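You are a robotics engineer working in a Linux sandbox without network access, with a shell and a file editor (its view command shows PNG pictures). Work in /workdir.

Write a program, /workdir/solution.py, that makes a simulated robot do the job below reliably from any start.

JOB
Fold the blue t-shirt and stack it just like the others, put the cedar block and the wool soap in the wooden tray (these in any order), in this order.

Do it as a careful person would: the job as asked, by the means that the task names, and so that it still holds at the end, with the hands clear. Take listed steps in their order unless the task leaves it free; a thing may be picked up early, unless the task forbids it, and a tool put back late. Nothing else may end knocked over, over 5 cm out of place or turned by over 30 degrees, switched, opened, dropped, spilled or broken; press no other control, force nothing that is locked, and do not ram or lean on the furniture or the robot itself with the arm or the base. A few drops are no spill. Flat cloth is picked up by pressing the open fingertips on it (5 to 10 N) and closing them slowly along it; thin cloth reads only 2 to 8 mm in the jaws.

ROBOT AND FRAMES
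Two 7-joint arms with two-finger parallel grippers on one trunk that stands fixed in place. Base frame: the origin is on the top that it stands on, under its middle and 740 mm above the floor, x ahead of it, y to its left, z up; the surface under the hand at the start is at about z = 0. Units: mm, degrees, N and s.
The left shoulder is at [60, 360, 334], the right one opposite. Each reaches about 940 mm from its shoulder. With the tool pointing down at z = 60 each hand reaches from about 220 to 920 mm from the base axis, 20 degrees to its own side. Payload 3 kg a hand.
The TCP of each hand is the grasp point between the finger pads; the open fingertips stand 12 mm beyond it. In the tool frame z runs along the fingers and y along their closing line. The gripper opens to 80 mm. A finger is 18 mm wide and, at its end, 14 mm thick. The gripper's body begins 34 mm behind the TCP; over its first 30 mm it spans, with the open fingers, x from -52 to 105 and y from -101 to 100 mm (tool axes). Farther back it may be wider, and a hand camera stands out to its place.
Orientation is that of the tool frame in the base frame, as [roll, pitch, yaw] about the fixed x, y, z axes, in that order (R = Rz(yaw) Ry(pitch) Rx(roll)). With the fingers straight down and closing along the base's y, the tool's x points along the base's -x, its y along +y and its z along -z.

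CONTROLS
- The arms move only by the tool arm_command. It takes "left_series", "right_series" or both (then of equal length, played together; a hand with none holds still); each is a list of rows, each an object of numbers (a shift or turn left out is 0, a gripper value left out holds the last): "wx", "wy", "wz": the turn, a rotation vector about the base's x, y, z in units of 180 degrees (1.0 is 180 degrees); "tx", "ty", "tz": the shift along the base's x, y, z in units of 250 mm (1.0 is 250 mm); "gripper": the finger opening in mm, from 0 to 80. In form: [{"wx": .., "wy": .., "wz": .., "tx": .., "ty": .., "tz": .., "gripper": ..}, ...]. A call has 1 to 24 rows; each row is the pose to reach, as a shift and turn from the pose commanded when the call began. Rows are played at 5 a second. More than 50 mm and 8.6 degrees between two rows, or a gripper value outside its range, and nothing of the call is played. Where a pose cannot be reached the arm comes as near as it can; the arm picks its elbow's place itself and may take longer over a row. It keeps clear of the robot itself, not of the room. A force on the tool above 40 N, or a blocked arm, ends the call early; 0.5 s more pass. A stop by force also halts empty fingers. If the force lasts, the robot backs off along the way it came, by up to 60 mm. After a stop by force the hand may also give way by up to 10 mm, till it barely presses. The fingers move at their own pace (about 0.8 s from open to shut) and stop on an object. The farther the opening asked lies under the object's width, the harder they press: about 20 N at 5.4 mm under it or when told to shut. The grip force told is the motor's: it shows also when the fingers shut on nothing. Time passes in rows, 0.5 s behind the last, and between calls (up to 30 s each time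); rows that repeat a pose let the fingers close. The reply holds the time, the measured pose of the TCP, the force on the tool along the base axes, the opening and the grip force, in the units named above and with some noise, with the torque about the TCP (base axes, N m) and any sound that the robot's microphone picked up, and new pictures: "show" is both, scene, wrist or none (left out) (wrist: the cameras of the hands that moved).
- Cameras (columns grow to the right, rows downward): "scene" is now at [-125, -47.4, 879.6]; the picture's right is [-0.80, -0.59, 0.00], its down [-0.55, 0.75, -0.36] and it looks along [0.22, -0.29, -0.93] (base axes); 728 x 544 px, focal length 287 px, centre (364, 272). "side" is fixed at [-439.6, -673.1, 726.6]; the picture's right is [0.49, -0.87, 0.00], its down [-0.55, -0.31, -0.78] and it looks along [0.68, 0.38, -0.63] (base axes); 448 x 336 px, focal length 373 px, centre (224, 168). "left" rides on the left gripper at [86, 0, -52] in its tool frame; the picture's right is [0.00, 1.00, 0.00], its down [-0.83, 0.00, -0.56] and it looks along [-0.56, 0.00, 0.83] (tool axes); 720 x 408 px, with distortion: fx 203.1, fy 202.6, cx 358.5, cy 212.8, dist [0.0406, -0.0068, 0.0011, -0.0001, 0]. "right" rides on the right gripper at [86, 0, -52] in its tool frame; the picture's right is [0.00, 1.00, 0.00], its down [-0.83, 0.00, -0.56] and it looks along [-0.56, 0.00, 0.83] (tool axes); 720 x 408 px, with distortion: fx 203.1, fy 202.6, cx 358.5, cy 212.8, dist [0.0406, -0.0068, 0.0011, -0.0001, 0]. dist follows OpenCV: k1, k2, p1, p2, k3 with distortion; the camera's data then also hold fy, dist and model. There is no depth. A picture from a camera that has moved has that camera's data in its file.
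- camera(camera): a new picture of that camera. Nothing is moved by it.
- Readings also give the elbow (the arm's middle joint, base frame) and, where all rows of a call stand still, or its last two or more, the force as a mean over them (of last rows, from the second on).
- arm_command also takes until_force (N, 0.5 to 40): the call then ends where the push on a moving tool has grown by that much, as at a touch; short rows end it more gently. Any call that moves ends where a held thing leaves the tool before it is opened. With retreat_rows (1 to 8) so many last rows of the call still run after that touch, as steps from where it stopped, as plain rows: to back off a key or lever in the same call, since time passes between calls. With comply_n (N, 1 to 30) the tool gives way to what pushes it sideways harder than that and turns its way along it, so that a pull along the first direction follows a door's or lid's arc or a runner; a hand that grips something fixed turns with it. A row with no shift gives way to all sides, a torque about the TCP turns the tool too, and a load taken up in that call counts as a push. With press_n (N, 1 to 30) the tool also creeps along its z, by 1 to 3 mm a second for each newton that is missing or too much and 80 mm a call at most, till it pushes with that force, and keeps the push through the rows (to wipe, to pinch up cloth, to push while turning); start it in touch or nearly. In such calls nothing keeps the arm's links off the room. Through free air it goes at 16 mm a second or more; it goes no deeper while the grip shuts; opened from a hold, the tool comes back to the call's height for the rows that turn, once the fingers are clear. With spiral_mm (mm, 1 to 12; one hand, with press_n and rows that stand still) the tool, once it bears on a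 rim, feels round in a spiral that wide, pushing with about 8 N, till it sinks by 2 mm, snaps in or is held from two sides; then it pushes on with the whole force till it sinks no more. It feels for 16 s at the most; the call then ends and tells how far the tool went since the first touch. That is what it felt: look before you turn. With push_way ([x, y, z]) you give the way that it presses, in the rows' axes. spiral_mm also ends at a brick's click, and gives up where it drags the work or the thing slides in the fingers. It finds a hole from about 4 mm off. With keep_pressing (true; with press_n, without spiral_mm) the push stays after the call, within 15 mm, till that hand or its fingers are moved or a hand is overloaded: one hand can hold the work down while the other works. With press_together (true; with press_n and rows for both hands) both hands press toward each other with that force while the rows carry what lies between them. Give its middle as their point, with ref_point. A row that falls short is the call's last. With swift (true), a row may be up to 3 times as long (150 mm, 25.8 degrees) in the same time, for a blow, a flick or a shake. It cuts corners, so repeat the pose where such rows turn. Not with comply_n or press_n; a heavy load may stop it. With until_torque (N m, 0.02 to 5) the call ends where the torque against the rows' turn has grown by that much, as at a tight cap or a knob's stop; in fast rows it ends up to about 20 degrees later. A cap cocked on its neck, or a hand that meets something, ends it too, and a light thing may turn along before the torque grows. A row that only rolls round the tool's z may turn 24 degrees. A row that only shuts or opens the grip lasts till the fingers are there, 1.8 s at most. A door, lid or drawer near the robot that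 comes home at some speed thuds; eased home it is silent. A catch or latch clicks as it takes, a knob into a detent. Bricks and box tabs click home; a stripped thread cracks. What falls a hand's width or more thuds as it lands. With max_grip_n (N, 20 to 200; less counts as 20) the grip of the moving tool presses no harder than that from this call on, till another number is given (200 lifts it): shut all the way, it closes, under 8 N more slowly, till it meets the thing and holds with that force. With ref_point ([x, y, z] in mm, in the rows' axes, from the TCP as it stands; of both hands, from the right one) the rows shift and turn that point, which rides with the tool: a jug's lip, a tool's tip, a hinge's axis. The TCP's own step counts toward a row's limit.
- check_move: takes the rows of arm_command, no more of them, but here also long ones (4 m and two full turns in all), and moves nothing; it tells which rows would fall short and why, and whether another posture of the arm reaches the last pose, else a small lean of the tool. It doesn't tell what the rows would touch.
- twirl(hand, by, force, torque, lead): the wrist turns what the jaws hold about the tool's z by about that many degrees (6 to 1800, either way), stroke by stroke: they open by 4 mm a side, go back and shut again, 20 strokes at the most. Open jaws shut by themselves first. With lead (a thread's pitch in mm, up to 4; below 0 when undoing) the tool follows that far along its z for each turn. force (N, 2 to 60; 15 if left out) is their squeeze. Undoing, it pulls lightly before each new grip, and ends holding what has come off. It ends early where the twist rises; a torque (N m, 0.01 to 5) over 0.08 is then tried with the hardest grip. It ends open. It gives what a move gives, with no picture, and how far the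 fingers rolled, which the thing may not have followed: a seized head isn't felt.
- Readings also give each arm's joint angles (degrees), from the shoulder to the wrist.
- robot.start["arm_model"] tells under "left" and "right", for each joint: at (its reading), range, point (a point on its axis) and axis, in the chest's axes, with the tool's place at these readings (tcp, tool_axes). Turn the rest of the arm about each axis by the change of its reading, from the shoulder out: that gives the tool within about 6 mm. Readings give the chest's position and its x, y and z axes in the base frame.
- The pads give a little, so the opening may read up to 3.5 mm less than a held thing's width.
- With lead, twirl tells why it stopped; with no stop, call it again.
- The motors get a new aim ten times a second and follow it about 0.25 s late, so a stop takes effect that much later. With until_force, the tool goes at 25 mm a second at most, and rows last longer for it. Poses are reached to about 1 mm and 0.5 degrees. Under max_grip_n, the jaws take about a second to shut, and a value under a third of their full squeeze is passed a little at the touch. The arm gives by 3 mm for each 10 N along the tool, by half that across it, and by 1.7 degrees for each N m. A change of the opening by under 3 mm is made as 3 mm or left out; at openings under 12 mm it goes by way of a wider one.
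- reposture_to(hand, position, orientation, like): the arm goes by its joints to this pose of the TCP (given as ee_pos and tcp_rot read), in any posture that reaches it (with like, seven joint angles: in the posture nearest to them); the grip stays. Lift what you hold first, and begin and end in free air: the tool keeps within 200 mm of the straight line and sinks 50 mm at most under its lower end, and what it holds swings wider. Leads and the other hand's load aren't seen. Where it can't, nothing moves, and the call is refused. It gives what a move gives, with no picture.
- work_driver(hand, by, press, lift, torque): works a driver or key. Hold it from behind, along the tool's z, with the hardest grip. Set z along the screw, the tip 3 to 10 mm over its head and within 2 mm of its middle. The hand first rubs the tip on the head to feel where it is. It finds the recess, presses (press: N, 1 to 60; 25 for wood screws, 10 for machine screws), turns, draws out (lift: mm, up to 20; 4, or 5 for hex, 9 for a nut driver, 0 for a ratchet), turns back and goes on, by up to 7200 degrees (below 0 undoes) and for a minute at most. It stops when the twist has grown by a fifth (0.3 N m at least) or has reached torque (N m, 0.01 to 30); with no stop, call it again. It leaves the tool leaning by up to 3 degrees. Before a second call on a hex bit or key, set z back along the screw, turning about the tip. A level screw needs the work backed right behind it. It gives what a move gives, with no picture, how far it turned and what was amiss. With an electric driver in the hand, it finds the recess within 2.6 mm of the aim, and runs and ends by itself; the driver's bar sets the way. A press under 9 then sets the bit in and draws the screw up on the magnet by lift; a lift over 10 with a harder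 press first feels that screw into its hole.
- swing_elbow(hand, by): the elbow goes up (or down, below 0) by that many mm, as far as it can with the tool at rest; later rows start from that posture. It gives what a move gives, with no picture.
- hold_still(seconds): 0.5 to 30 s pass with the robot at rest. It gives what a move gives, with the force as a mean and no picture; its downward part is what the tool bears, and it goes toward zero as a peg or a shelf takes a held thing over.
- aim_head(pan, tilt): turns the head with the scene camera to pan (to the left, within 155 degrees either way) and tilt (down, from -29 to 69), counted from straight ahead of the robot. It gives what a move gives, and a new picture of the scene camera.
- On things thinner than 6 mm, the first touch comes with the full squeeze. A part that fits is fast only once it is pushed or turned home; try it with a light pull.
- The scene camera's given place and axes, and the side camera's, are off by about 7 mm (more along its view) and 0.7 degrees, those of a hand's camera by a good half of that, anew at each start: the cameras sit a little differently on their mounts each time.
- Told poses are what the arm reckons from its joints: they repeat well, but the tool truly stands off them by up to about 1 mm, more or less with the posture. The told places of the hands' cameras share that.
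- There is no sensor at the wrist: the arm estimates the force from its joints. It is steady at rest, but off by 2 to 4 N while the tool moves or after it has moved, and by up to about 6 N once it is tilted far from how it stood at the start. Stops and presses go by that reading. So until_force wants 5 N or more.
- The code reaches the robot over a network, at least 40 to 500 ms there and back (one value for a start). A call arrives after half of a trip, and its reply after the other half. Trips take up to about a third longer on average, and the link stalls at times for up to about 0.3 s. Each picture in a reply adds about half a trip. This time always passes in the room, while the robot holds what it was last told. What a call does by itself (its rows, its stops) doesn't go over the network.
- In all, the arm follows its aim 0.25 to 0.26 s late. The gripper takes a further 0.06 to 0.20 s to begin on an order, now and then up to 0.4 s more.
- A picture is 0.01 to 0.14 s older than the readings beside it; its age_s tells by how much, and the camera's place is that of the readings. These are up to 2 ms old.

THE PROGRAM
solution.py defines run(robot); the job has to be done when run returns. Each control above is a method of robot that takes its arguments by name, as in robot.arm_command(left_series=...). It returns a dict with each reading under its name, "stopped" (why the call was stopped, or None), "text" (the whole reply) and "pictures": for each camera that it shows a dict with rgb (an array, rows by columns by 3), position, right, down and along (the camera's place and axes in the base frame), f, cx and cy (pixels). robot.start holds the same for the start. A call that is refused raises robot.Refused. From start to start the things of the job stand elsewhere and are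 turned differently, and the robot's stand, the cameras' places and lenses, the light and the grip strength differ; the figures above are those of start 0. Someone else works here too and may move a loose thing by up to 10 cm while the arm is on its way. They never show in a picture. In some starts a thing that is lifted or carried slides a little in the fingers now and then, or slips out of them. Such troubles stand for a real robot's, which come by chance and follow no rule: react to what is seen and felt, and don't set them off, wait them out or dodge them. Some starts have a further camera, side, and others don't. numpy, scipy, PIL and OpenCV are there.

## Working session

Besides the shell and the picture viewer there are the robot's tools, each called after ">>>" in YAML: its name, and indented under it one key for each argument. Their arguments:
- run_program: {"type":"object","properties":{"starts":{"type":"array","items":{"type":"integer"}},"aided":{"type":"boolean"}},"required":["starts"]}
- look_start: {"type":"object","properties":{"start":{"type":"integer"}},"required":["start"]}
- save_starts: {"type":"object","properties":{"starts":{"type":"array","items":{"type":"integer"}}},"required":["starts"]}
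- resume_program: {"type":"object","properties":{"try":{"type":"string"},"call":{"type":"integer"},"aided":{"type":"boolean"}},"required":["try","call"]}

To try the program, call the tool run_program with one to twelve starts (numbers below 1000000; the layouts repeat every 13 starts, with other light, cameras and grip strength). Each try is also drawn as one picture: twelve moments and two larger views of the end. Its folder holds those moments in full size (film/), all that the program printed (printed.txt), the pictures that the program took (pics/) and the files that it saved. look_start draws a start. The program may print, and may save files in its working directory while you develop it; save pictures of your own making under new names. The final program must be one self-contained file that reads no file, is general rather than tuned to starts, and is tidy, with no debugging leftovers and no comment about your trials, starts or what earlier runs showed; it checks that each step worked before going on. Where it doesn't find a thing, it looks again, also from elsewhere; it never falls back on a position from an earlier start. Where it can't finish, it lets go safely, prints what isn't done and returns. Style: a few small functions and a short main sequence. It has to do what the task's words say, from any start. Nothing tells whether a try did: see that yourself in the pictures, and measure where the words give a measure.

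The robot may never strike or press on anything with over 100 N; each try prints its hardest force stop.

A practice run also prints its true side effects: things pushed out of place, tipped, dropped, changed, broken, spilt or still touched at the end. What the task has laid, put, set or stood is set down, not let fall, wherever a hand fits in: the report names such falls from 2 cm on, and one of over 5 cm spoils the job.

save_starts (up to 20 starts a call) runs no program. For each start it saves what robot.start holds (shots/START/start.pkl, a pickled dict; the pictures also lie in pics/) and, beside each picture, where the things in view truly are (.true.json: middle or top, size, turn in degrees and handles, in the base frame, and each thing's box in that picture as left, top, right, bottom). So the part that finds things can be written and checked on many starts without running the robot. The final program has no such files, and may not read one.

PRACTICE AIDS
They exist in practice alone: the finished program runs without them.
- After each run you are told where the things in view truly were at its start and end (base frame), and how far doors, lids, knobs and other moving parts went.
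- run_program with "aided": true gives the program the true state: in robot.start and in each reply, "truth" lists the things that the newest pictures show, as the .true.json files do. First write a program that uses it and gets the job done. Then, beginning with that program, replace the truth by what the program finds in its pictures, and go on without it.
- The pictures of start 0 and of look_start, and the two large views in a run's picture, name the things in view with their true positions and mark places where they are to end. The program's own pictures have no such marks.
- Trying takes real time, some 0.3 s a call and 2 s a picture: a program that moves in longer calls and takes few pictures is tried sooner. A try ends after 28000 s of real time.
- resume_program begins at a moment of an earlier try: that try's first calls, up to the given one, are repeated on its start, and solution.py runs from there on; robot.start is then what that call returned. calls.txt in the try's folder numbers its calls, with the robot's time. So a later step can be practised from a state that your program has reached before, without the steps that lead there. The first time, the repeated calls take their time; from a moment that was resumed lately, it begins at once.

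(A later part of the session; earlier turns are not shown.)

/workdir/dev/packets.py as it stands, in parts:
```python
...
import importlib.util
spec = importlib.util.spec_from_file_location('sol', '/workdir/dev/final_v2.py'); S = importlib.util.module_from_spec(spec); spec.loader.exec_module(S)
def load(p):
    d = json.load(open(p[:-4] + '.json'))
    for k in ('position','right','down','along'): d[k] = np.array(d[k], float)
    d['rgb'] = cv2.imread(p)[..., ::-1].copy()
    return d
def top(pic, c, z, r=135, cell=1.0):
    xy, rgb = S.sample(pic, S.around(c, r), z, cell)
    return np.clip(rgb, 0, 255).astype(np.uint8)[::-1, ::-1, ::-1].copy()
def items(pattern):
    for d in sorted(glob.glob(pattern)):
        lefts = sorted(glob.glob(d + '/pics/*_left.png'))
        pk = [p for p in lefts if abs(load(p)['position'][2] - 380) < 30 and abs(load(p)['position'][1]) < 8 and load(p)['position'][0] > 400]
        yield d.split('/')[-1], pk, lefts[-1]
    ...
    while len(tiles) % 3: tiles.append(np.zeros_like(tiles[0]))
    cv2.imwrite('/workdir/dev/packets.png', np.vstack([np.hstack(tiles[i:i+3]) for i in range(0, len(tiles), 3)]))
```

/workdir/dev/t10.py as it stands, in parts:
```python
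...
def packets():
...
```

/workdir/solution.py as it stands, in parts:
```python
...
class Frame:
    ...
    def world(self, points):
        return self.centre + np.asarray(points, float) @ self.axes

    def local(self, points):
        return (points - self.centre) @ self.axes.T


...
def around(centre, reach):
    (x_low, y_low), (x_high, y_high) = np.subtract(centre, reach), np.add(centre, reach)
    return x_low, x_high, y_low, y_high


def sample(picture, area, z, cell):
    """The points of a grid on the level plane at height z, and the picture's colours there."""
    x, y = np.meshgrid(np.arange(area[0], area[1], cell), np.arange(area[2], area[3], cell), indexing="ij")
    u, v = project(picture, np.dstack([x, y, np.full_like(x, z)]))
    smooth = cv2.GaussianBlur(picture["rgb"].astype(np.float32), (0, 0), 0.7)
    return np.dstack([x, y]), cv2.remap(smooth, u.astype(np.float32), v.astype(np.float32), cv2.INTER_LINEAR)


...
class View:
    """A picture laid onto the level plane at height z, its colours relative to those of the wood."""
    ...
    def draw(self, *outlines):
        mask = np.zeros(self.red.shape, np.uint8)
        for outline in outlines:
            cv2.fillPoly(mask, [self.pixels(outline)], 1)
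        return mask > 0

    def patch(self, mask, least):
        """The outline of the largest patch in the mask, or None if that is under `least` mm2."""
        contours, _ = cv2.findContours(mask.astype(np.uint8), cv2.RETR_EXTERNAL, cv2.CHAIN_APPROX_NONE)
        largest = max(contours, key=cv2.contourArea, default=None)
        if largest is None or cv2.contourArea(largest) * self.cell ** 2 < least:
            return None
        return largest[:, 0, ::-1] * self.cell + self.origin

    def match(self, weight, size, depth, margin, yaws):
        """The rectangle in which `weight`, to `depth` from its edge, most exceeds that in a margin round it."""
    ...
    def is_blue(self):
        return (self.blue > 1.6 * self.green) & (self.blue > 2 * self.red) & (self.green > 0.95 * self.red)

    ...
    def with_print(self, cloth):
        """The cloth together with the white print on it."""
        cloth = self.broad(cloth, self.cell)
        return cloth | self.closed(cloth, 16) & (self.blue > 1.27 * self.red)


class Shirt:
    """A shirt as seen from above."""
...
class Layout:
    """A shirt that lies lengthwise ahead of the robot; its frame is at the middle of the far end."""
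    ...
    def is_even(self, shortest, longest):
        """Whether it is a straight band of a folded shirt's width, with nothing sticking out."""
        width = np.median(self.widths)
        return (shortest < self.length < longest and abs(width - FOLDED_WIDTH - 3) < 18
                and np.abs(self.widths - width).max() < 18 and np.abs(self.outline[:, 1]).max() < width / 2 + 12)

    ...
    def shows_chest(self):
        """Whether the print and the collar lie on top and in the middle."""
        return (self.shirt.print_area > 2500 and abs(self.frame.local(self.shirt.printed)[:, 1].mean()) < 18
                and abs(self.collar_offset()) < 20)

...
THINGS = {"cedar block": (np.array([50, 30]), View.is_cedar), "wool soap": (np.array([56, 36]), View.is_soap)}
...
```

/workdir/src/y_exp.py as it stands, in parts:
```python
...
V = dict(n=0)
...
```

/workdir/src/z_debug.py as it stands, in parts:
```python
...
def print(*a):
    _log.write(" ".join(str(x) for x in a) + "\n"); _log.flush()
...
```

>>> run_program:
  starts: [124,125,126,127,128,129,130,131,132,133,134,135]
  aided: false

```text
start 124: the program ran to its end; ended at 2580 s after 1158 calls; force stops 0; side effects: none; picture: runs/048_start124/film.png
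truly, at the start (base frame, mm): blue tie-dyed t-shirt middle [172.0, -134.0, 32.0], its own corners (two of the hem, then the upper outer ends) [[251.0, -129.0, 1.0], [179.0, -139.0, 1.0], [123.0, -36.0, 1.0], [227.0, -211.0, 1.0]], the middle of its top edge [88.0, -112.0, 5.0], 21% lying open; cedar block middle [311.0, -452.0, 10.0], turned -83.0 degrees; market tray top [119.0, -647.0, 6.0], turned -88.0 degrees; wool soap middle [376.0, -474.0, 10.0], turned -95.0 degrees; folded teal t-shirt middle [114.0, -611.0, 37.0], turned -88.0 degrees; folded purple t-shirt middle [124.0, -608.0, 16.0], turned -89.0 degrees
truly, at the end (base frame, mm): blue tie-dyed t-shirt middle [106.0, -591.0, 60.0], its own corners (two of the hem, then the upper outer ends) [[173.0, -575.0, 57.0], [198.0, -630.0, 57.0], [95.0, -575.0, 61.0], [125.0, -636.0, 60.0]], the middle of its top edge [217.0, -592.0, 53.0], 28% lying open; cedar block middle [75.0, -733.0, 16.0], turned -180.0 degrees; market tray top [120.0, -626.0, 6.0], turned -90.0 degrees; wool soap middle [167.0, -731.0, 16.0], turned -180.0 degrees; folded teal t-shirt middle [116.0, -590.0, 37.0], turned -89.0 degrees; folded purple t-shirt middle [123.0, -589.0, 16.0], turned -91.0 degrees

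start 125: the program ran to its end; ended at 1413 s after 618 calls; force stops 1, the hardest at 40 N; side effects: none; picture: runs/048_start125/film.png
truly, at the start (base frame, mm): blue tie-dyed t-shirt middle [172.0, -134.0, 32.0], its own corners (two of the hem, then the upper outer ends) [[251.0, -129.0, 1.0], [179.0, -139.0, 1.0], [123.0, -36.0, 1.0], [227.0, -211.0, 1.0]], the middle of its top edge [88.0, -112.0, 5.0], 21% lying open; cedar block middle [303.0, -458.0, 10.0], turned -89.0 degrees; market tray top [123.0, -624.0, 6.0], turned -94.0 degrees; wool soap middle [360.0, -444.0, 10.0], turned -95.0 degrees; folded teal t-shirt middle [122.0, -588.0, 37.0], turned -93.0 degrees; folded purple t-shirt middle [129.0, -590.0, 16.0], turned -94.0 degrees; wooden tray middle [123.0, -624.0, 11.0], turned -94.0 degrees
truly, at the end (base frame, mm): blue tie-dyed t-shirt middle [109.0, -594.0, 59.0], its own corners (two of the hem, then the upper outer ends) [[204.0, -555.0, 53.0], [203.0, -627.0, 60.0], [87.0, -568.0, 53.0], [128.0, -617.0, 57.0]], the middle of its top edge [229.0, -615.0, 54.0], 29% lying open; cedar block middle [77.0, -735.0, 16.0], turned 180.0 degrees; market tray top [123.0, -630.0, 6.0], turned -90.0 degrees; wool soap middle [170.0, -736.0, 16.0], turned 180.0 degrees; folded teal t-shirt middle [119.0, -594.0, 37.0], turned -90.0 degrees; folded purple t-shirt middle [127.0, -593.0, 16.0], turned -91.0 degrees

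start 126: the program ran to its end; ended at 620 s after 288 calls; force stops 0; side effects: none; picture: runs/048_start126/film.png
truly, at the start (base frame, mm): blue tie-dyed t-shirt middle [172.0, -134.0, 32.0], its own corners (two of the hem, then the upper outer ends) [[251.0, -130.0, 1.0], [179.0, -139.0, 1.0], [123.0, -36.0, 1.0], [227.0, -211.0, 1.0]], the middle of its top edge [88.0, -112.0, 5.0], 21% lying open; cedar block middle [289.0, -445.0, 10.0], turned -101.0 degrees; market tray top [106.0, -632.0, 6.0], turned -90.0 degrees; wool soap middle [377.0, -483.0, 10.0], turned -63.0 degrees; folded teal t-shirt middle [103.0, -596.0, 37.0], turned -90.0 degrees; folded purple t-shirt middle [110.0, -595.0, 16.0], turned -91.0 degrees; wooden tray middle [106.0, -632.0, 11.0], turned -90.0 degrees
truly, at the end (base frame, mm): blue tie-dyed t-shirt middle [89.0, -588.0, 59.0], its own corners (two of the hem, then the upper outer ends) [[184.0, -552.0, 56.0], [179.0, -612.0, 62.0], [75.0, -570.0, 62.0], [113.0, -612.0, 59.0]], the middle of its top edge [205.0, -594.0, 50.0], 28% lying open; cedar block middle [62.0, -733.0, 16.0], turned -180.0 degrees; market tray top [106.0, -625.0, 6.0], turned -90.0 degrees; wool soap middle [153.0, -730.0, 16.0], turned 180.0 degrees; folded teal t-shirt middle [103.0, -589.0, 37.0], turned -89.0 degrees; folded purple t-shirt middle [110.0, -587.0, 16.0], turned -91.0 degrees

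start 127: the program ran to its end; ended at 949 s after 400 calls; force stops 0; side effects: none; picture: runs/048_start127/film.png
truly, at the start (base frame, mm): blue tie-dyed t-shirt middle [172.0, -134.0, 32.0], its own corners (two of the hem, then the upper outer ends) [[251.0, -129.0, 1.0], [179.0, -139.0, 1.0], [123.0, -36.0, 1.0], [227.0, -211.0, 1.0]], the middle of its top edge [88.0, -112.0, 5.0], 21% lying open; cedar block middle [288.0, -447.0, 10.0], turned -100.0 degrees; market tray top [103.0, -644.0, 6.0], turned -90.0 degrees; wool soap middle [366.0, -478.0, 10.0], turned -71.0 degrees; folded teal t-shirt middle [100.0, -608.0, 37.0], turned -89.0 degrees; folded purple t-shirt middle [107.0, -606.0, 16.0], turned -90.0 degrees; wooden tray middle [103.0, -644.0, 11.0], turned -90.0 degrees
truly, at the end (base frame, mm): blue tie-dyed t-shirt middle [88.0, -589.0, 59.0], its own corners (two of the hem, then the upper outer ends) [[172.0, -574.0, 62.0], [168.0, -638.0, 53.0], [122.0, -570.0, 53.0], [90.0, -592.0, 56.0]], the middle of its top edge [210.0, -587.0, 50.0], 30% lying open; cedar block middle [54.0, -738.0, 16.0], turned -178.0 degrees; market tray top [101.0, -628.0, 6.0], turned -90.0 degrees; wool soap middle [453.0, -626.0, 10.0], turned -174.0 degrees; folded teal t-shirt middle [98.0, -593.0, 37.0], turned -90.0 degrees; folded purple t-shirt middle [105.0, -591.0, 16.0], turned -91.0 degrees

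start 128: the program ran to its end; ended at 644 s after 299 calls; force stops 0; side effects: none; picture: runs/048_start128/film.png
truly, at the start (base frame, mm): blue tie-dyed t-shirt middle [172.0, -134.0, 32.0], its own corners (two of the hem, then the upper outer ends) [[251.0, -129.0, 1.0], [179.0, -139.0, 1.0], [123.0, -36.0, 1.0], [227.0, -211.0, 1.0]], the middle of its top edge [88.0, -112.0, 5.0], 21% lying open; cedar block middle [296.0, -445.0, 10.0], turned -100.0 degrees; market tray top [120.0, -632.0, 6.0], turned -88.0 degrees; wool soap middle [378.0, -445.0, 10.0], turned -94.0 degrees; folded teal t-shirt middle [115.0, -596.0, 37.0], turned -87.0 degrees; folded purple t-shirt middle [125.0, -593.0, 16.0], turned -88.0 degrees; wooden tray middle [120.0, -632.0, 11.0], turned -88.0 degrees
truly, at the end (base frame, mm): blue tie-dyed t-shirt middle [108.0, -593.0, 59.0], its own corners (two of the hem, then the upper outer ends) [[198.0, -574.0, 54.0], [199.0, -622.0, 61.0], [128.0, -599.0, 52.0], [117.0, -617.0, 58.0]], the middle of its top edge [229.0, -593.0, 53.0], 29% lying open; cedar block middle [74.0, -735.0, 16.0], turned -179.0 degrees; market tray top [119.0, -632.0, 6.0], turned -90.0 degrees; wool soap middle [163.0, -736.0, 16.0], turned -180.0 degrees; folded teal t-shirt middle [116.0, -597.0, 37.0], turned -90.0 degrees; folded purple t-shirt middle [123.0, -595.0, 16.0], turned -91.0 degrees

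start 129: the program ran to its end; ended at 2849 s after 1203 calls; force stops 0; side effects: none; picture: runs/048_start129/film.png
truly, at the start (base frame, mm): blue tie-dyed t-shirt middle [172.0, -134.0, 32.0], its own corners (two of the hem, then the upper outer ends) [[251.0, -129.0, 1.0], [179.0, -139.0, 1.0], [123.0, -36.0, 1.0], [227.0, -211.0, 1.0]], the middle of its top edge [88.0, -112.0, 5.0], 21% lying open; cedar block middle [301.0, -441.0, 10.0], turned -60.0 degrees; market tray top [128.0, -665.0, 6.0], turned -89.0 degrees; wool soap middle [382.0, -444.0, 10.0], turned -102.0 degrees; folded teal t-shirt middle [124.0, -630.0, 37.0], turned -89.0 degrees
truly, at the end (base frame, mm): blue tie-dyed t-shirt middle [115.0, -602.0, 60.0], its own corners (two of the hem, then the upper outer ends) [[203.0, -568.0, 58.0], [194.0, -636.0, 53.0], [111.0, -557.0, 62.0], [140.0, -638.0, 64.0]], the middle of its top edge [237.0, -592.0, 49.0], 29% lying open; cedar block middle [296.0, -703.0, 10.0], turned -178.0 degrees; market tray top [134.0, -640.0, 6.0], turned -88.0 degrees; wool soap middle [553.0, -670.0, 10.0], turned -90.0 degrees; folded teal t-shirt middle [130.0, -604.0, 37.0], turned -88.0 degrees; folded purple t-shirt middle [139.0, -601.0, 16.0], turned -89.0 degrees; wooden tray middle [134.0, -640.0, 11.0], turned -88.0 degrees
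Not done, because the cedar block could not be taken: put the cedar block in the tray; put the wool soap in the tray.

start 130: the program ran to its end; ended at 1135 s after 513 calls; force stops 0; side effects: none; picture: runs/048_start130/film.png
truly, at the start (base frame, mm): blue tie-dyed t-shirt middle [172.0, -134.0, 32.0], its own corners (two of the hem, then the upper outer ends) [[251.0, -129.0, 1.0], [179.0, -139.0, 1.0], [123.0, -36.0, 1.0], [227.0, -211.0, 1.0]], the middle of its top edge [88.0, -112.0, 5.0], 21% lying open; cedar block middle [314.0, -477.0, 10.0], turned -116.0 degrees; market tray top [114.0, -621.0, 6.0], turned -86.0 degrees; wool soap middle [376.0, -483.0, 10.0], turned -79.0 degrees
truly, at the end (base frame, mm): blue tie-dyed t-shirt middle [101.0, -596.0, 60.0], its own corners (two of the hem, then the upper outer ends) [[184.0, -584.0, 51.0], [182.0, -639.0, 51.0], [132.0, -568.0, 53.0], [113.0, -620.0, 56.0]], the middle of its top edge [217.0, -598.0, 53.0], 28% lying open; cedar block middle [59.0, -736.0, 16.0], turned 180.0 degrees; market tray top [110.0, -633.0, 6.0], turned -90.0 degrees; wool soap middle [148.0, -734.0, 16.0], turned 180.0 degrees; folded teal t-shirt middle [106.0, -597.0, 37.0], turned -90.0 degrees; folded purple t-shirt middle [114.0, -596.0, 16.0], turned -91.0 degrees

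start 131: the program ran to its end; ended at 2045 s after 950 calls; force stops 0; side effects: none; picture: runs/048_start131/film.png
truly, at the start (base frame, mm): blue tie-dyed t-shirt middle [172.0, -134.0, 32.0], its own corners (two of the hem, then the upper outer ends) [[251.0, -129.0, 1.0], [179.0, -139.0, 1.0], [123.0, -36.0, 1.0], [227.0, -211.0, 1.0]], the middle of its top edge [88.0, -112.0, 5.0], 21% lying open; cedar block middle [299.0, -473.0, 10.0], turned -111.0 degrees; market tray top [120.0, -618.0, 6.0], turned -90.0 degrees; wool soap middle [399.0, -484.0, 10.0], turned -97.0 degrees; folded teal t-shirt middle [116.0, -582.0, 37.0], turned -89.0 degrees
truly, at the end (base frame, mm): blue tie-dyed t-shirt middle [102.0, -593.0, 59.0], its own corners (two of the hem, then the upper outer ends) [[213.0, -565.0, 52.0], [195.0, -615.0, 63.0], [77.0, -588.0, 55.0], [101.0, -619.0, 58.0]], the middle of its top edge [217.0, -605.0, 53.0], 30% lying open; cedar block middle [67.0, -739.0, 16.0], turned -180.0 degrees; market tray top [116.0, -632.0, 6.0], turned -90.0 degrees; wool soap middle [154.0, -737.0, 16.0], turned -179.0 degrees; folded teal t-shirt middle [112.0, -597.0, 37.0], turned -90.0 degrees; folded purple t-shirt middle [120.0, -595.0, 16.0], turned -91.0 degrees

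start 132: the program ran to its end; ended at 619 s after 281 calls; force stops 0; side effects: none; picture: runs/048_start132/film.png
truly, at the start (base frame, mm): blue tie-dyed t-shirt middle [172.0, -134.0, 32.0], its own corners (two of the hem, then the upper outer ends) [[251.0, -129.0, 1.0], [179.0, -139.0, 1.0], [123.0, -36.0, 1.0], [227.0, -211.0, 1.0]], the middle of its top edge [88.0, -112.0, 5.0], 21% lying open; cedar block middle [311.0, -460.0, 10.0], turned -95.0 degrees; wool soap middle [369.0, -469.0, 10.0], turned -97.0 degrees
truly, at the end (base frame, mm): blue tie-dyed t-shirt middle [95.0, -590.0, 59.0], its own corners (two of the hem, then the upper outer ends) [[180.0, -563.0, 65.0], [195.0, -620.0, 56.0], [65.0, -586.0, 59.0], [111.0, -612.0, 70.0]], the middle of its top edge [212.0, -595.0, 50.0], 28% lying open; cedar block middle [64.0, -739.0, 16.0], turned 180.0 degrees; market tray top [113.0, -629.0, 6.0], turned -90.0 degrees; wool soap middle [150.0, -737.0, 16.0], turned -180.0 degrees; folded teal t-shirt middle [109.0, -593.0, 37.0], turned -90.0 degrees; folded purple t-shirt middle [116.0, -592.0, 16.0], turned -91.0 degrees

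start 133: the program ran to its end; ended at 609 s after 294 calls; force stops 0; side effects: none; picture: runs/048_start133/film.png
truly, at the start (base frame, mm): blue tie-dyed t-shirt middle [172.0, -134.0, 32.0], its own corners (two of the hem, then the upper outer ends) [[251.0, -130.0, 1.0], [179.0, -139.0, 1.0], [123.0, -36.0, 1.0], [227.0, -211.0, 1.0]], the middle of its top edge [88.0, -112.0, 5.0], 21% lying open; cedar block middle [285.0, -465.0, 10.0], turned -95.0 degrees; market tray top [106.0, -652.0, 6.0], turned -90.0 degrees; wool soap middle [362.0, -466.0, 10.0], turned -104.0 degrees; folded teal t-shirt middle [103.0, -616.0, 37.0], turned -89.0 degrees; folded purple t-shirt middle [110.0, -615.0, 16.0], turned -90.0 degrees; wooden tray middle [106.0, -652.0, 11.0], turned -90.0 degrees
truly, at the end (base frame, mm): blue tie-dyed t-shirt middle [89.0, -593.0, 60.0], its own corners (two of the hem, then the upper outer ends) [[180.0, -569.0, 57.0], [177.0, -640.0, 59.0], [93.0, -575.0, 52.0], [54.0, -587.0, 56.0]], the middle of its top edge [207.0, -591.0, 61.0], 28% lying open; cedar block middle [111.0, -739.0, 16.0], turned 180.0 degrees; market tray top [103.0, -630.0, 6.0], turned -90.0 degrees; wool soap middle [23.0, -738.0, 16.0], turned 177.0 degrees; folded teal t-shirt middle [100.0, -594.0, 37.0], turned -90.0 degrees; folded purple t-shirt middle [107.0, -593.0, 16.0], turned -91.0 degrees

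start 134: the program ran to its end; ended at 1899 s after 843 calls; force stops 0; side effects: none; picture: runs/048_start134/film.png
truly, at the start (base frame, mm): blue tie-dyed t-shirt middle [172.0, -134.0, 32.0], its own corners (two of the hem, then the upper outer ends) [[251.0, -129.0, 1.0], [179.0, -139.0, 1.0], [123.0, -36.0, 1.0], [227.0, -211.0, 1.0]], the middle of its top edge [88.0, -112.0, 5.0], 21% lying open; cedar block middle [284.0, -443.0, 10.0], turned -92.0 degrees; market tray top [103.0, -666.0, 6.0], turned -91.0 degrees; wool soap middle [370.0, -481.0, 10.0], turned -69.0 degrees
truly, at the end (base frame, mm): blue tie-dyed t-shirt middle [87.0, -592.0, 59.0], its own corners (two of the hem, then the upper outer ends) [[182.0, -562.0, 51.0], [170.0, -634.0, 60.0], [105.0, -566.0, 52.0], [104.0, -630.0, 60.0]], the middle of its top edge [205.0, -596.0, 50.0], 29% lying open; cedar block middle [114.0, -734.0, 16.0], turned 179.0 degrees; market tray top [104.0, -628.0, 6.0], turned -90.0 degrees; wool soap middle [28.0, -731.0, 16.0], turned -180.0 degrees; folded teal t-shirt middle [100.0, -592.0, 37.0], turned -90.0 degrees; folded purple t-shirt middle [108.0, -591.0, 16.0], turned -91.0 degrees

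start 135: the program ran to its end; ended at 656 s after 299 calls; force stops 0; side effects: none; picture: runs/048_start135/film.png
truly, at the start (base frame, mm): blue tie-dyed t-shirt middle [172.0, -134.0, 32.0], its own corners (two of the hem, then the upper outer ends) [[251.0, -129.0, 1.0], [179.0, -139.0, 1.0], [123.0, -36.0, 1.0], [227.0, -211.0, 1.0]], the middle of its top edge [88.0, -112.0, 5.0], 21% lying open; cedar block middle [296.0, -481.0, 10.0], turned -96.0 degrees; market tray top [106.0, -631.0, 6.0], turned -89.0 degrees; wool soap middle [400.0, -459.0, 10.0], turned -89.0 degrees; folded teal t-shirt middle [102.0, -595.0, 37.0], turned -89.0 degrees; folded purple t-shirt middle [110.0, -593.0, 16.0], turned -90.0 degrees
truly, at the end (base frame, mm): blue tie-dyed t-shirt middle [92.0, -588.0, 59.0], its own corners (two of the hem, then the upper outer ends) [[182.0, -556.0, 62.0], [185.0, -625.0, 64.0], [125.0, -559.0, 53.0], [99.0, -622.0, 66.0]], the middle of its top edge [207.0, -589.0, 55.0], 29% lying open; cedar block middle [114.0, -727.0, 16.0], turned -180.0 degrees; market tray top [103.0, -628.0, 6.0], turned -90.0 degrees; wool soap middle [25.0, -732.0, 16.0], turned -179.0 degrees; folded teal t-shirt middle [99.0, -592.0, 37.0], turned -90.0 degrees; folded purple t-shirt middle [107.0, -591.0, 16.0], turned -91.0 degrees
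```

```bash
cd /workdir && cat > dev/why.py <<'E'
import sys, glob
sys.path.insert(0, '/workdir/dev'); sys.path.insert(0,'/workdir')
from packets import *
import solution as V
tiles=[]
for d in sorted(glob.glob('/workdir/runs/048_*')):
    out=[]; last=None
    for p in sorted(glob.glob(d + '/pics/*_left.png')):
        j = json.load(open(p[:-4] + '.json')); x, y, z = j['position']
        if not (370 < z < 390 and abs(y) < 8 and x > 460): continue
        pic = load(p); v = V.View(pic, 20); o = v.patch(v.with_print(v.is_blue()), 8000)
        if o is None: continue
        L = V.Layout(V.Shirt(v, o), (45, 180))
        e = L.is_even(198, 240); c = L.shows_chest()
        wd = 0
        if L.shirt.print_area > 500:
            u, w = L.frame.local(L.shirt.printed).T
            wd = np.ptp(np.percentile(w[u > np.percentile(u, 98) - 72], (1, 99)))
        out.append('%s len%.0f w%.0f e%d c%d s%.0f' % (p.split('/')[-1][:-9], L.length, np.median(L.widths), e, c, wd))
        if not (e and c and wd > 94):
            t = top(pic, (o.min(0) + o.max(0)) / 2, 20); cv2.putText(t, d[-3:] + ' ' + out[-1], (2, 14), 0, 0.42, (0, 0, 0), 1); tiles.append(t)
    print(d[-3:], out)
while len(tiles) % 5: tiles.append(np.zeros_like(tiles[0]))
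cv2.imwrite('/workdir/dev/packets.png', np.vstack([np.hstack(tiles[i:i+5]) for i in range(0, len(tiles), 5)]))
E
python3 dev/why.py
python3 - <<'E'
import glob,cv2,numpy as np,json
rows=[]
for s,n in ((127,12),(129,12)):
    ps=sorted(glob.glob(f'/workdir/runs/048_start{s}/pics/*_right.png'),key=lambda p:int(p.split('/')[-1].split('_')[0]))
    print(s,[(p.split('/')[-1][:-10],[round(x) for x in json.load(open(p[:-4]+'.json'))['position']]) for p in ps[-26:]])
    ps=ps[-n:] if s==127 else ps[-24:-12]
    ts=[]
    for p in ps:
        t=cv2.resize(cv2.imread(p),(480,272)); cv2.putText(t,'%d %s'%(s,p.split('/')[-1]),(4,16),0,0.55,(0,255,255),2); ts.append(t)
    rows+=[np.hstack(ts[i:i+4]) for i in range(0,12,4)]
cv2.imwrite('/workdir/dev/fails.png',np.vstack(rows))
E
```

```text
124 ['1082 len210 w186 e1 c1 s102', '1117 len210 w184 e1 c1 s103', '1139 len210 w184 e1 c1 s104', '811 len218 w203 e0 c1 s99']
125 ['166 len208 w190 e1 c0 s100', '515 len220 w191 e1 c1 s104', '562 len220 w190 e1 c1 s103', '585 len220 w191 e1 c1 s104']
126 ['175 len208 w186 e1 c1 s105', '212 len208 w186 e1 c1 s105', '237 len207 w186 e1 c1 s105']
127 ['288 len215 w191 e1 c1 s101', '324 len215 w191 e1 c1 s100', '347 len215 w191 e1 c1 s102']
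128 ['168 len217 w194 e1 c1 s102', '206 len217 w194 e1 c1 s100', '231 len217 w194 e1 c1 s100']
129 ['1064 len225 w182 e1 c1 s106', '1099 len225 w182 e1 c1 s106', '1121 len225 w182 e1 c1 s106', '738 len224 w201 e0 c0 s102']
130 ['417 len207 w183 e1 c1 s99', '452 len208 w186 e1 c1 s100', '475 len208 w186 e1 c1 s100']
131 ['498 len216 w191 e1 c0 s103', '869 len209 w192 e1 c1 s102', '904 len209 w192 e1 c1 s102', '926 len209 w192 e1 c1 s102']
132 ['167 len210 w188 e1 c1 s102', '205 len210 w188 e1 c1 s102', '229 len210 w188 e1 c1 s102']
133 ['168 len212 w185 e1 c1 s103', '206 len212 w185 e1 c1 s102', '230 len213 w185 e1 c1 s103']
134 ['481 len208 w194 e1 c0 s96', '761 len216 w187 e1 c1 s101', '796 len216 w187 e1 c1 s101', '818 len217 w187 e1 c1 s101']
135 ['168 len213 w188 e1 c1 s102', '205 len213 w188 e1 c1 s101', '230 len213 w188 e1 c1 s102']
127 [('000', [262, -511, 390]), ('291', [308, -470, 330]), ('293', [294, -480, 200]), ('306', [308, -471, 331]), ('308', [263, -452, 215]), ('319', [154, -621, 414]), ('327', [105, -631, 414]), ('341', [255, -32, 414]), ('362', [251, -50, 414]), ('368', [250, -49, 414]), ('383', [107, -631, 414]), ('388', [106, -630, 414]), ('390', [97, -678, 291]), ('394', [473, -551, 330]), ('396', [471, -552, 201]), ('405', [470, -552, 331]), ('407', [529, -580, 200]), ('421', [105, -630, 414]), ('423', [98, -678, 291]), ('427', [106, -631, 414]), ('429', [97, -678, 290]), ('433', [473, -671, 330]), ('435', [472, -673, 200]), ('447', [105, -630, 414]), ('449', [97, -677, 291])]
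129 [('1142', [242, -29, 413]), ('1156', [134, -629, 413]), ('1160', [132, -630, 413]), ('1162', [125, -678, 291]), ('1166', [474, -550, 330]), ('1168', [471, -546, 201]), ('1179', [132, -630, 414]), ('1181', [126, -677, 290]), ('1185', [251, -699, 330]), ('1187', [309, -700, 201]), ('1198', [311, -699, 330]), ('1200', [224, -695, 200]), ('1210', [222, -694, 331]), ('1212', [221, -695, 200]), ('1223', [132, -629, 414]), ('1225', [134, -678, 291]), ('1229', [475, -549, 331]), ('1232', [329, -479, 330]), ('1235', [479, -649, 330]), ('1239', [329, -299, 331]), ('1242', [260, -659, 331]), ('1244', [221, -696, 200]), ('1254', [222, -695, 330]), ('1256', [222, -697, 201]), ('1267', [222, -697, 330]), ('1269', [221, -697, 200])]
```

View /workdir/dev/packets.png

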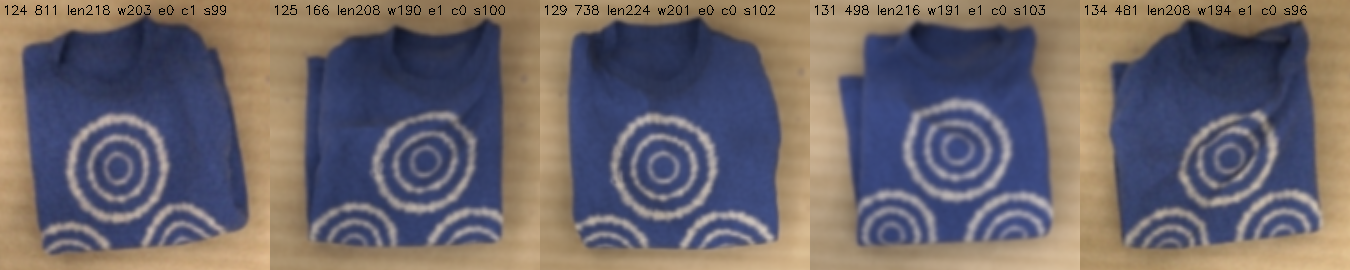

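View /workdir/dev/fails.png

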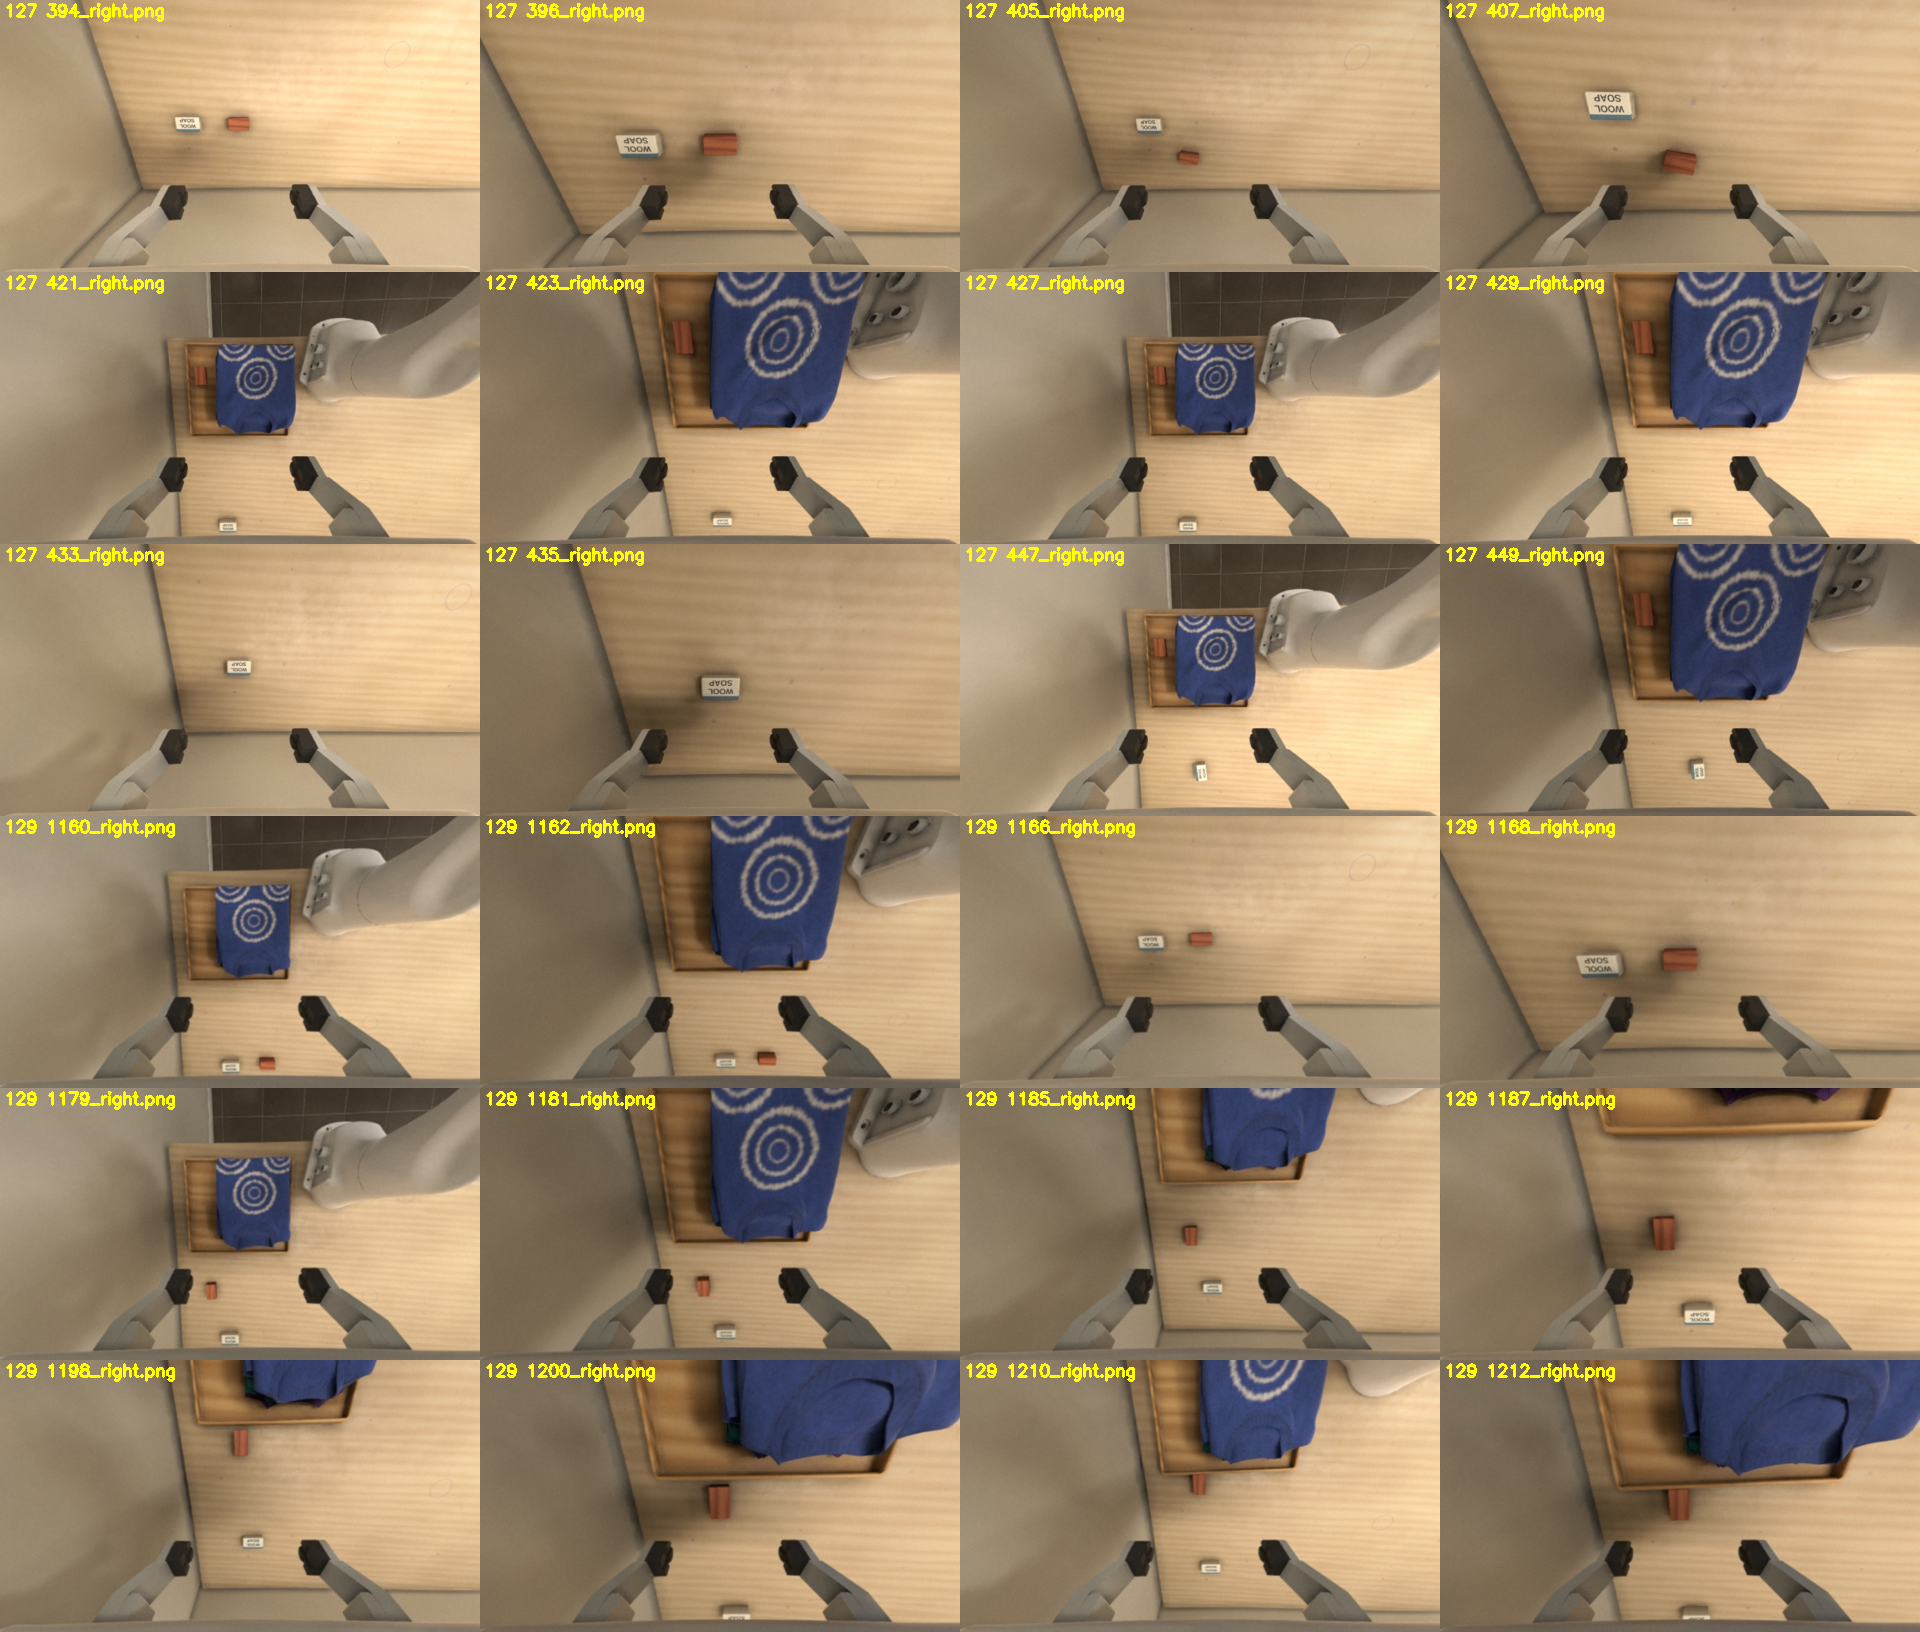

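```bash
cd /workdir && cat > dev/soapfp.py <<'E'
import sys, glob
sys.path.insert(0, '/workdir/dev'); sys.path.insert(0,'/workdir')
from packets import *
import solution as V
def num(p): return int(p.split('/')[-1].split('_')[0])
tiles=[]
for d in sorted(glob.glob('/workdir/runs/04[38]_*')):
    out=[]
    ps=[p for p in sorted(glob.glob(d + '/pics/*_right.png'),key=num) if abs(json.load(open(p[:-4]+'.json'))['position'][2]-291)<4]
    for p in ps:
        pic=load(p); x,y,z=pic['position']
        near=np.array([x+7,y+48-103]); reach=V.STRIP_REACH
        view = V.View(pic, 6 + 18, V.around(near, np.add(reach, 70)), 1.5, V.around(near, reach))
        within = (np.abs(view.xy - near) < reach).all(axis=2)
        r=[]
        for name,(size,kind) in V.THINGS.items():
            s,f=view.match(kind(view)*within,size,20,8,np.arange(0,180,15))
            r.append('%.2f'%s)
            if name=='wool soap':
                m=view.draw(f.world(np.array([(1,1),(1,-1),(-1,-1),(-1,1)])*size/2))
                r.append('b%.2f'%np.median((view.blue/view.red)[m]))
                if d.endswith('048_start127') or p==ps[-1] and d[-3:] in ('126','128'):
                    im=np.clip(V.sample(pic,V.around(near, np.add(reach, 70)),24,1.5)[1],0,255).astype(np.uint8)[...,::-1].copy()
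                    im2=im.copy(); im2[kind(view)*within>0]=(0,255,0); tiles.append(np.hstack([im,im2]))
        out.append('/'.join(r))
    print(d[-3:],out)
cv2.imwrite('/workdir/dev/packets.png',np.hstack(tiles))
E
python3 dev/soapfp.py; cat src/y_exp.py | head -40
```

```text
112 ['0.00/0.12/b1.08', '0.69/0.08/b1.08', '0.71/0.16/b1.11', '0.72/0.86/b1.74']
113 ['0.00/0.07/b1.04', '0.66/0.08/b1.03', '0.69/0.06/b1.00', '0.73/0.88/b1.75']
114 ['0.01/0.45/b1.12', '0.78/0.43/b1.11', '0.75/0.54/b1.13', '0.79/0.90/b1.74']
115 ['0.00/0.10/b1.13', '0.65/0.11/b1.06', '0.64/0.24/b1.08', '0.67/0.73/b1.77']
116 ['0.00/0.22/b1.10', '0.71/0.07/b1.09', '0.72/0.13/b1.09', '0.72/0.89/b1.72']
117 ['0.00/0.43/b1.12', '0.72/0.14/b1.10', '0.71/0.23/b1.12', '0.73/0.89/b1.75']
118 ['0.00/0.48/b1.13', '0.72/0.34/b1.11', '0.75/0.52/b1.13', '0.76/0.80/b1.74']
119 ['0.00/0.48/b1.12', '0.74/0.50/b1.13', '0.72/0.59/b1.13', '0.74/0.76/b1.76']
120 ['0.00/0.59/b1.13', '0.69/0.55/b1.13', '0.69/0.59/b1.13', '0.71/0.74/b1.76']
121 ['0.00/0.38/b1.11', '0.71/0.46/b1.13', '0.74/0.24/b1.10', '0.78/0.87/b1.70']
122 ['0.00/0.15/b1.13', '0.75/0.41/b1.11', '0.78/0.54/b1.12', '0.74/0.73/b1.74']
123 ['0.00/0.19/b1.12', '0.68/0.23/b1.09', '0.70/0.19/b1.11', '0.78/0.88/b1.70']
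124 ['0.00/0.46/b1.11', '0.77/0.27/b1.09', '0.73/0.42/b1.11', '0.78/0.90/b1.73']
125 ['0.00/0.12/b1.12', '0.72/0.11/b1.07', '0.66/0.05/b1.09', '0.75/0.91/b1.68']
126 ['0.00/0.21/b1.09', '0.72/0.22/b1.10', '0.72/0.29/b1.11', '0.76/0.89/b1.69']
127 ['0.00/0.30/b1.11', '0.73/0.31/b1.12', '0.68/0.33/b1.11', '0.71/0.33/b1.12']
128 ['0.00/0.21/b1.11', '0.00/0.42/b1.11', '0.71/0.25/b1.11', '0.69/0.23/b1.09', '0.70/0.88/b1.72']
129 ['0.00/0.20/b1.08', '0.00/0.19/b1.09', '0.01/0.13/b1.09']
130 ['0.00/0.46/b1.12', '0.69/0.57/b1.14', '0.71/0.48/b1.13', '0.73/0.89/b1.66']
131 ['0.00/0.03/b1.07', '0.63/0.10/b1.05', '0.69/0.07/b1.02', '0.70/0.87/b1.70']
132 ['0.00/0.30/b1.10', '0.71/0.43/b1.11', '0.72/0.34/b1.10', '0.75/0.86/b1.73']
133 ['0.00/0.48/b1.12', '0.64/0.47/b1.12', '0.68/0.38/b1.11', '0.66/0.80/b1.71']
134 ['0.00/0.62/b1.13', '0.65/0.43/b1.13', '0.62/0.50/b1.13', '0.68/0.82/b1.77']
135 ['0.00/0.55/b1.14', '0.00/0.61/b1.14', '0.68/0.60/b1.14', '0.69/0.42/b1.12', '0.69/0.75/b1.73']

TRACED = "pinch scoop spread drag_out"
LIMIT = 3000
V = dict(n=0)
_spread, _pinch, _let_go = spread, pinch, let_go


def wait_let_go(arms, ways, sweep=30, opening=18):
    steps = ((3, 0, 10),) * 3 + ((8, 0, opening - 4), (sweep, 0, opening - 4), (sweep, 34, opening - 4))
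    arms.move({hand: [(np.minimum(arms.at(hand) + [*(way * far), up], [X_MAX, np.inf, np.inf]), None,
                       min(arms.width(hand) + gap, 80)) for far, up, gap in steps]
               for hand, way in ways.items()}, step=20)


def wide_let_go(arms, ways):
    steps = ((4, 0, 10),) * 3 + ((11, 0, 24), (18, 0, 38), (18, 0, 38), (42, 0, 38), (42, 34, 38))
    arms.move({hand: [(arms.at(hand) + [*(way * far), up], None, arms.width(hand) + gap) for far, up, gap in steps]
               for hand, way in ways.items()}, step=20)


def spread(arms, spots, widest, drop):
    global pinch, let_go
    if drop != 435 or spots[0][0] > 480:
        return _spread(arms, spots, widest, drop)
    k = V["n"] % 4
    V["n"] += 1
    V["last"] = k
    right, left = sorted(spots, key=lambda spot: spot[1])
    out = -toward(heading(left - right) - 90)
    keep = pinch
    if k == 2:
        pinch = lambda arms, s: scoop(arms, {h: (xy - out * 6, turn, out) for h, (xy, turn) in s.items()})
    else:
        shift, opening = {0: (7, 36), 1: (13, 32), 3: (10, 34)}[k]
        pinch = lambda arms, s: keep(arms, {h: (xy + out * shift, turn) for h, (xy, turn) in s.items()}, opening)
    let_go = {2: wait_let_go, 3: wide_let_go}.get(k, _let_go)
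    print("HEMVAR", k)
    try:
        return _spread(arms, spots, widest, drop)
    finally:
```

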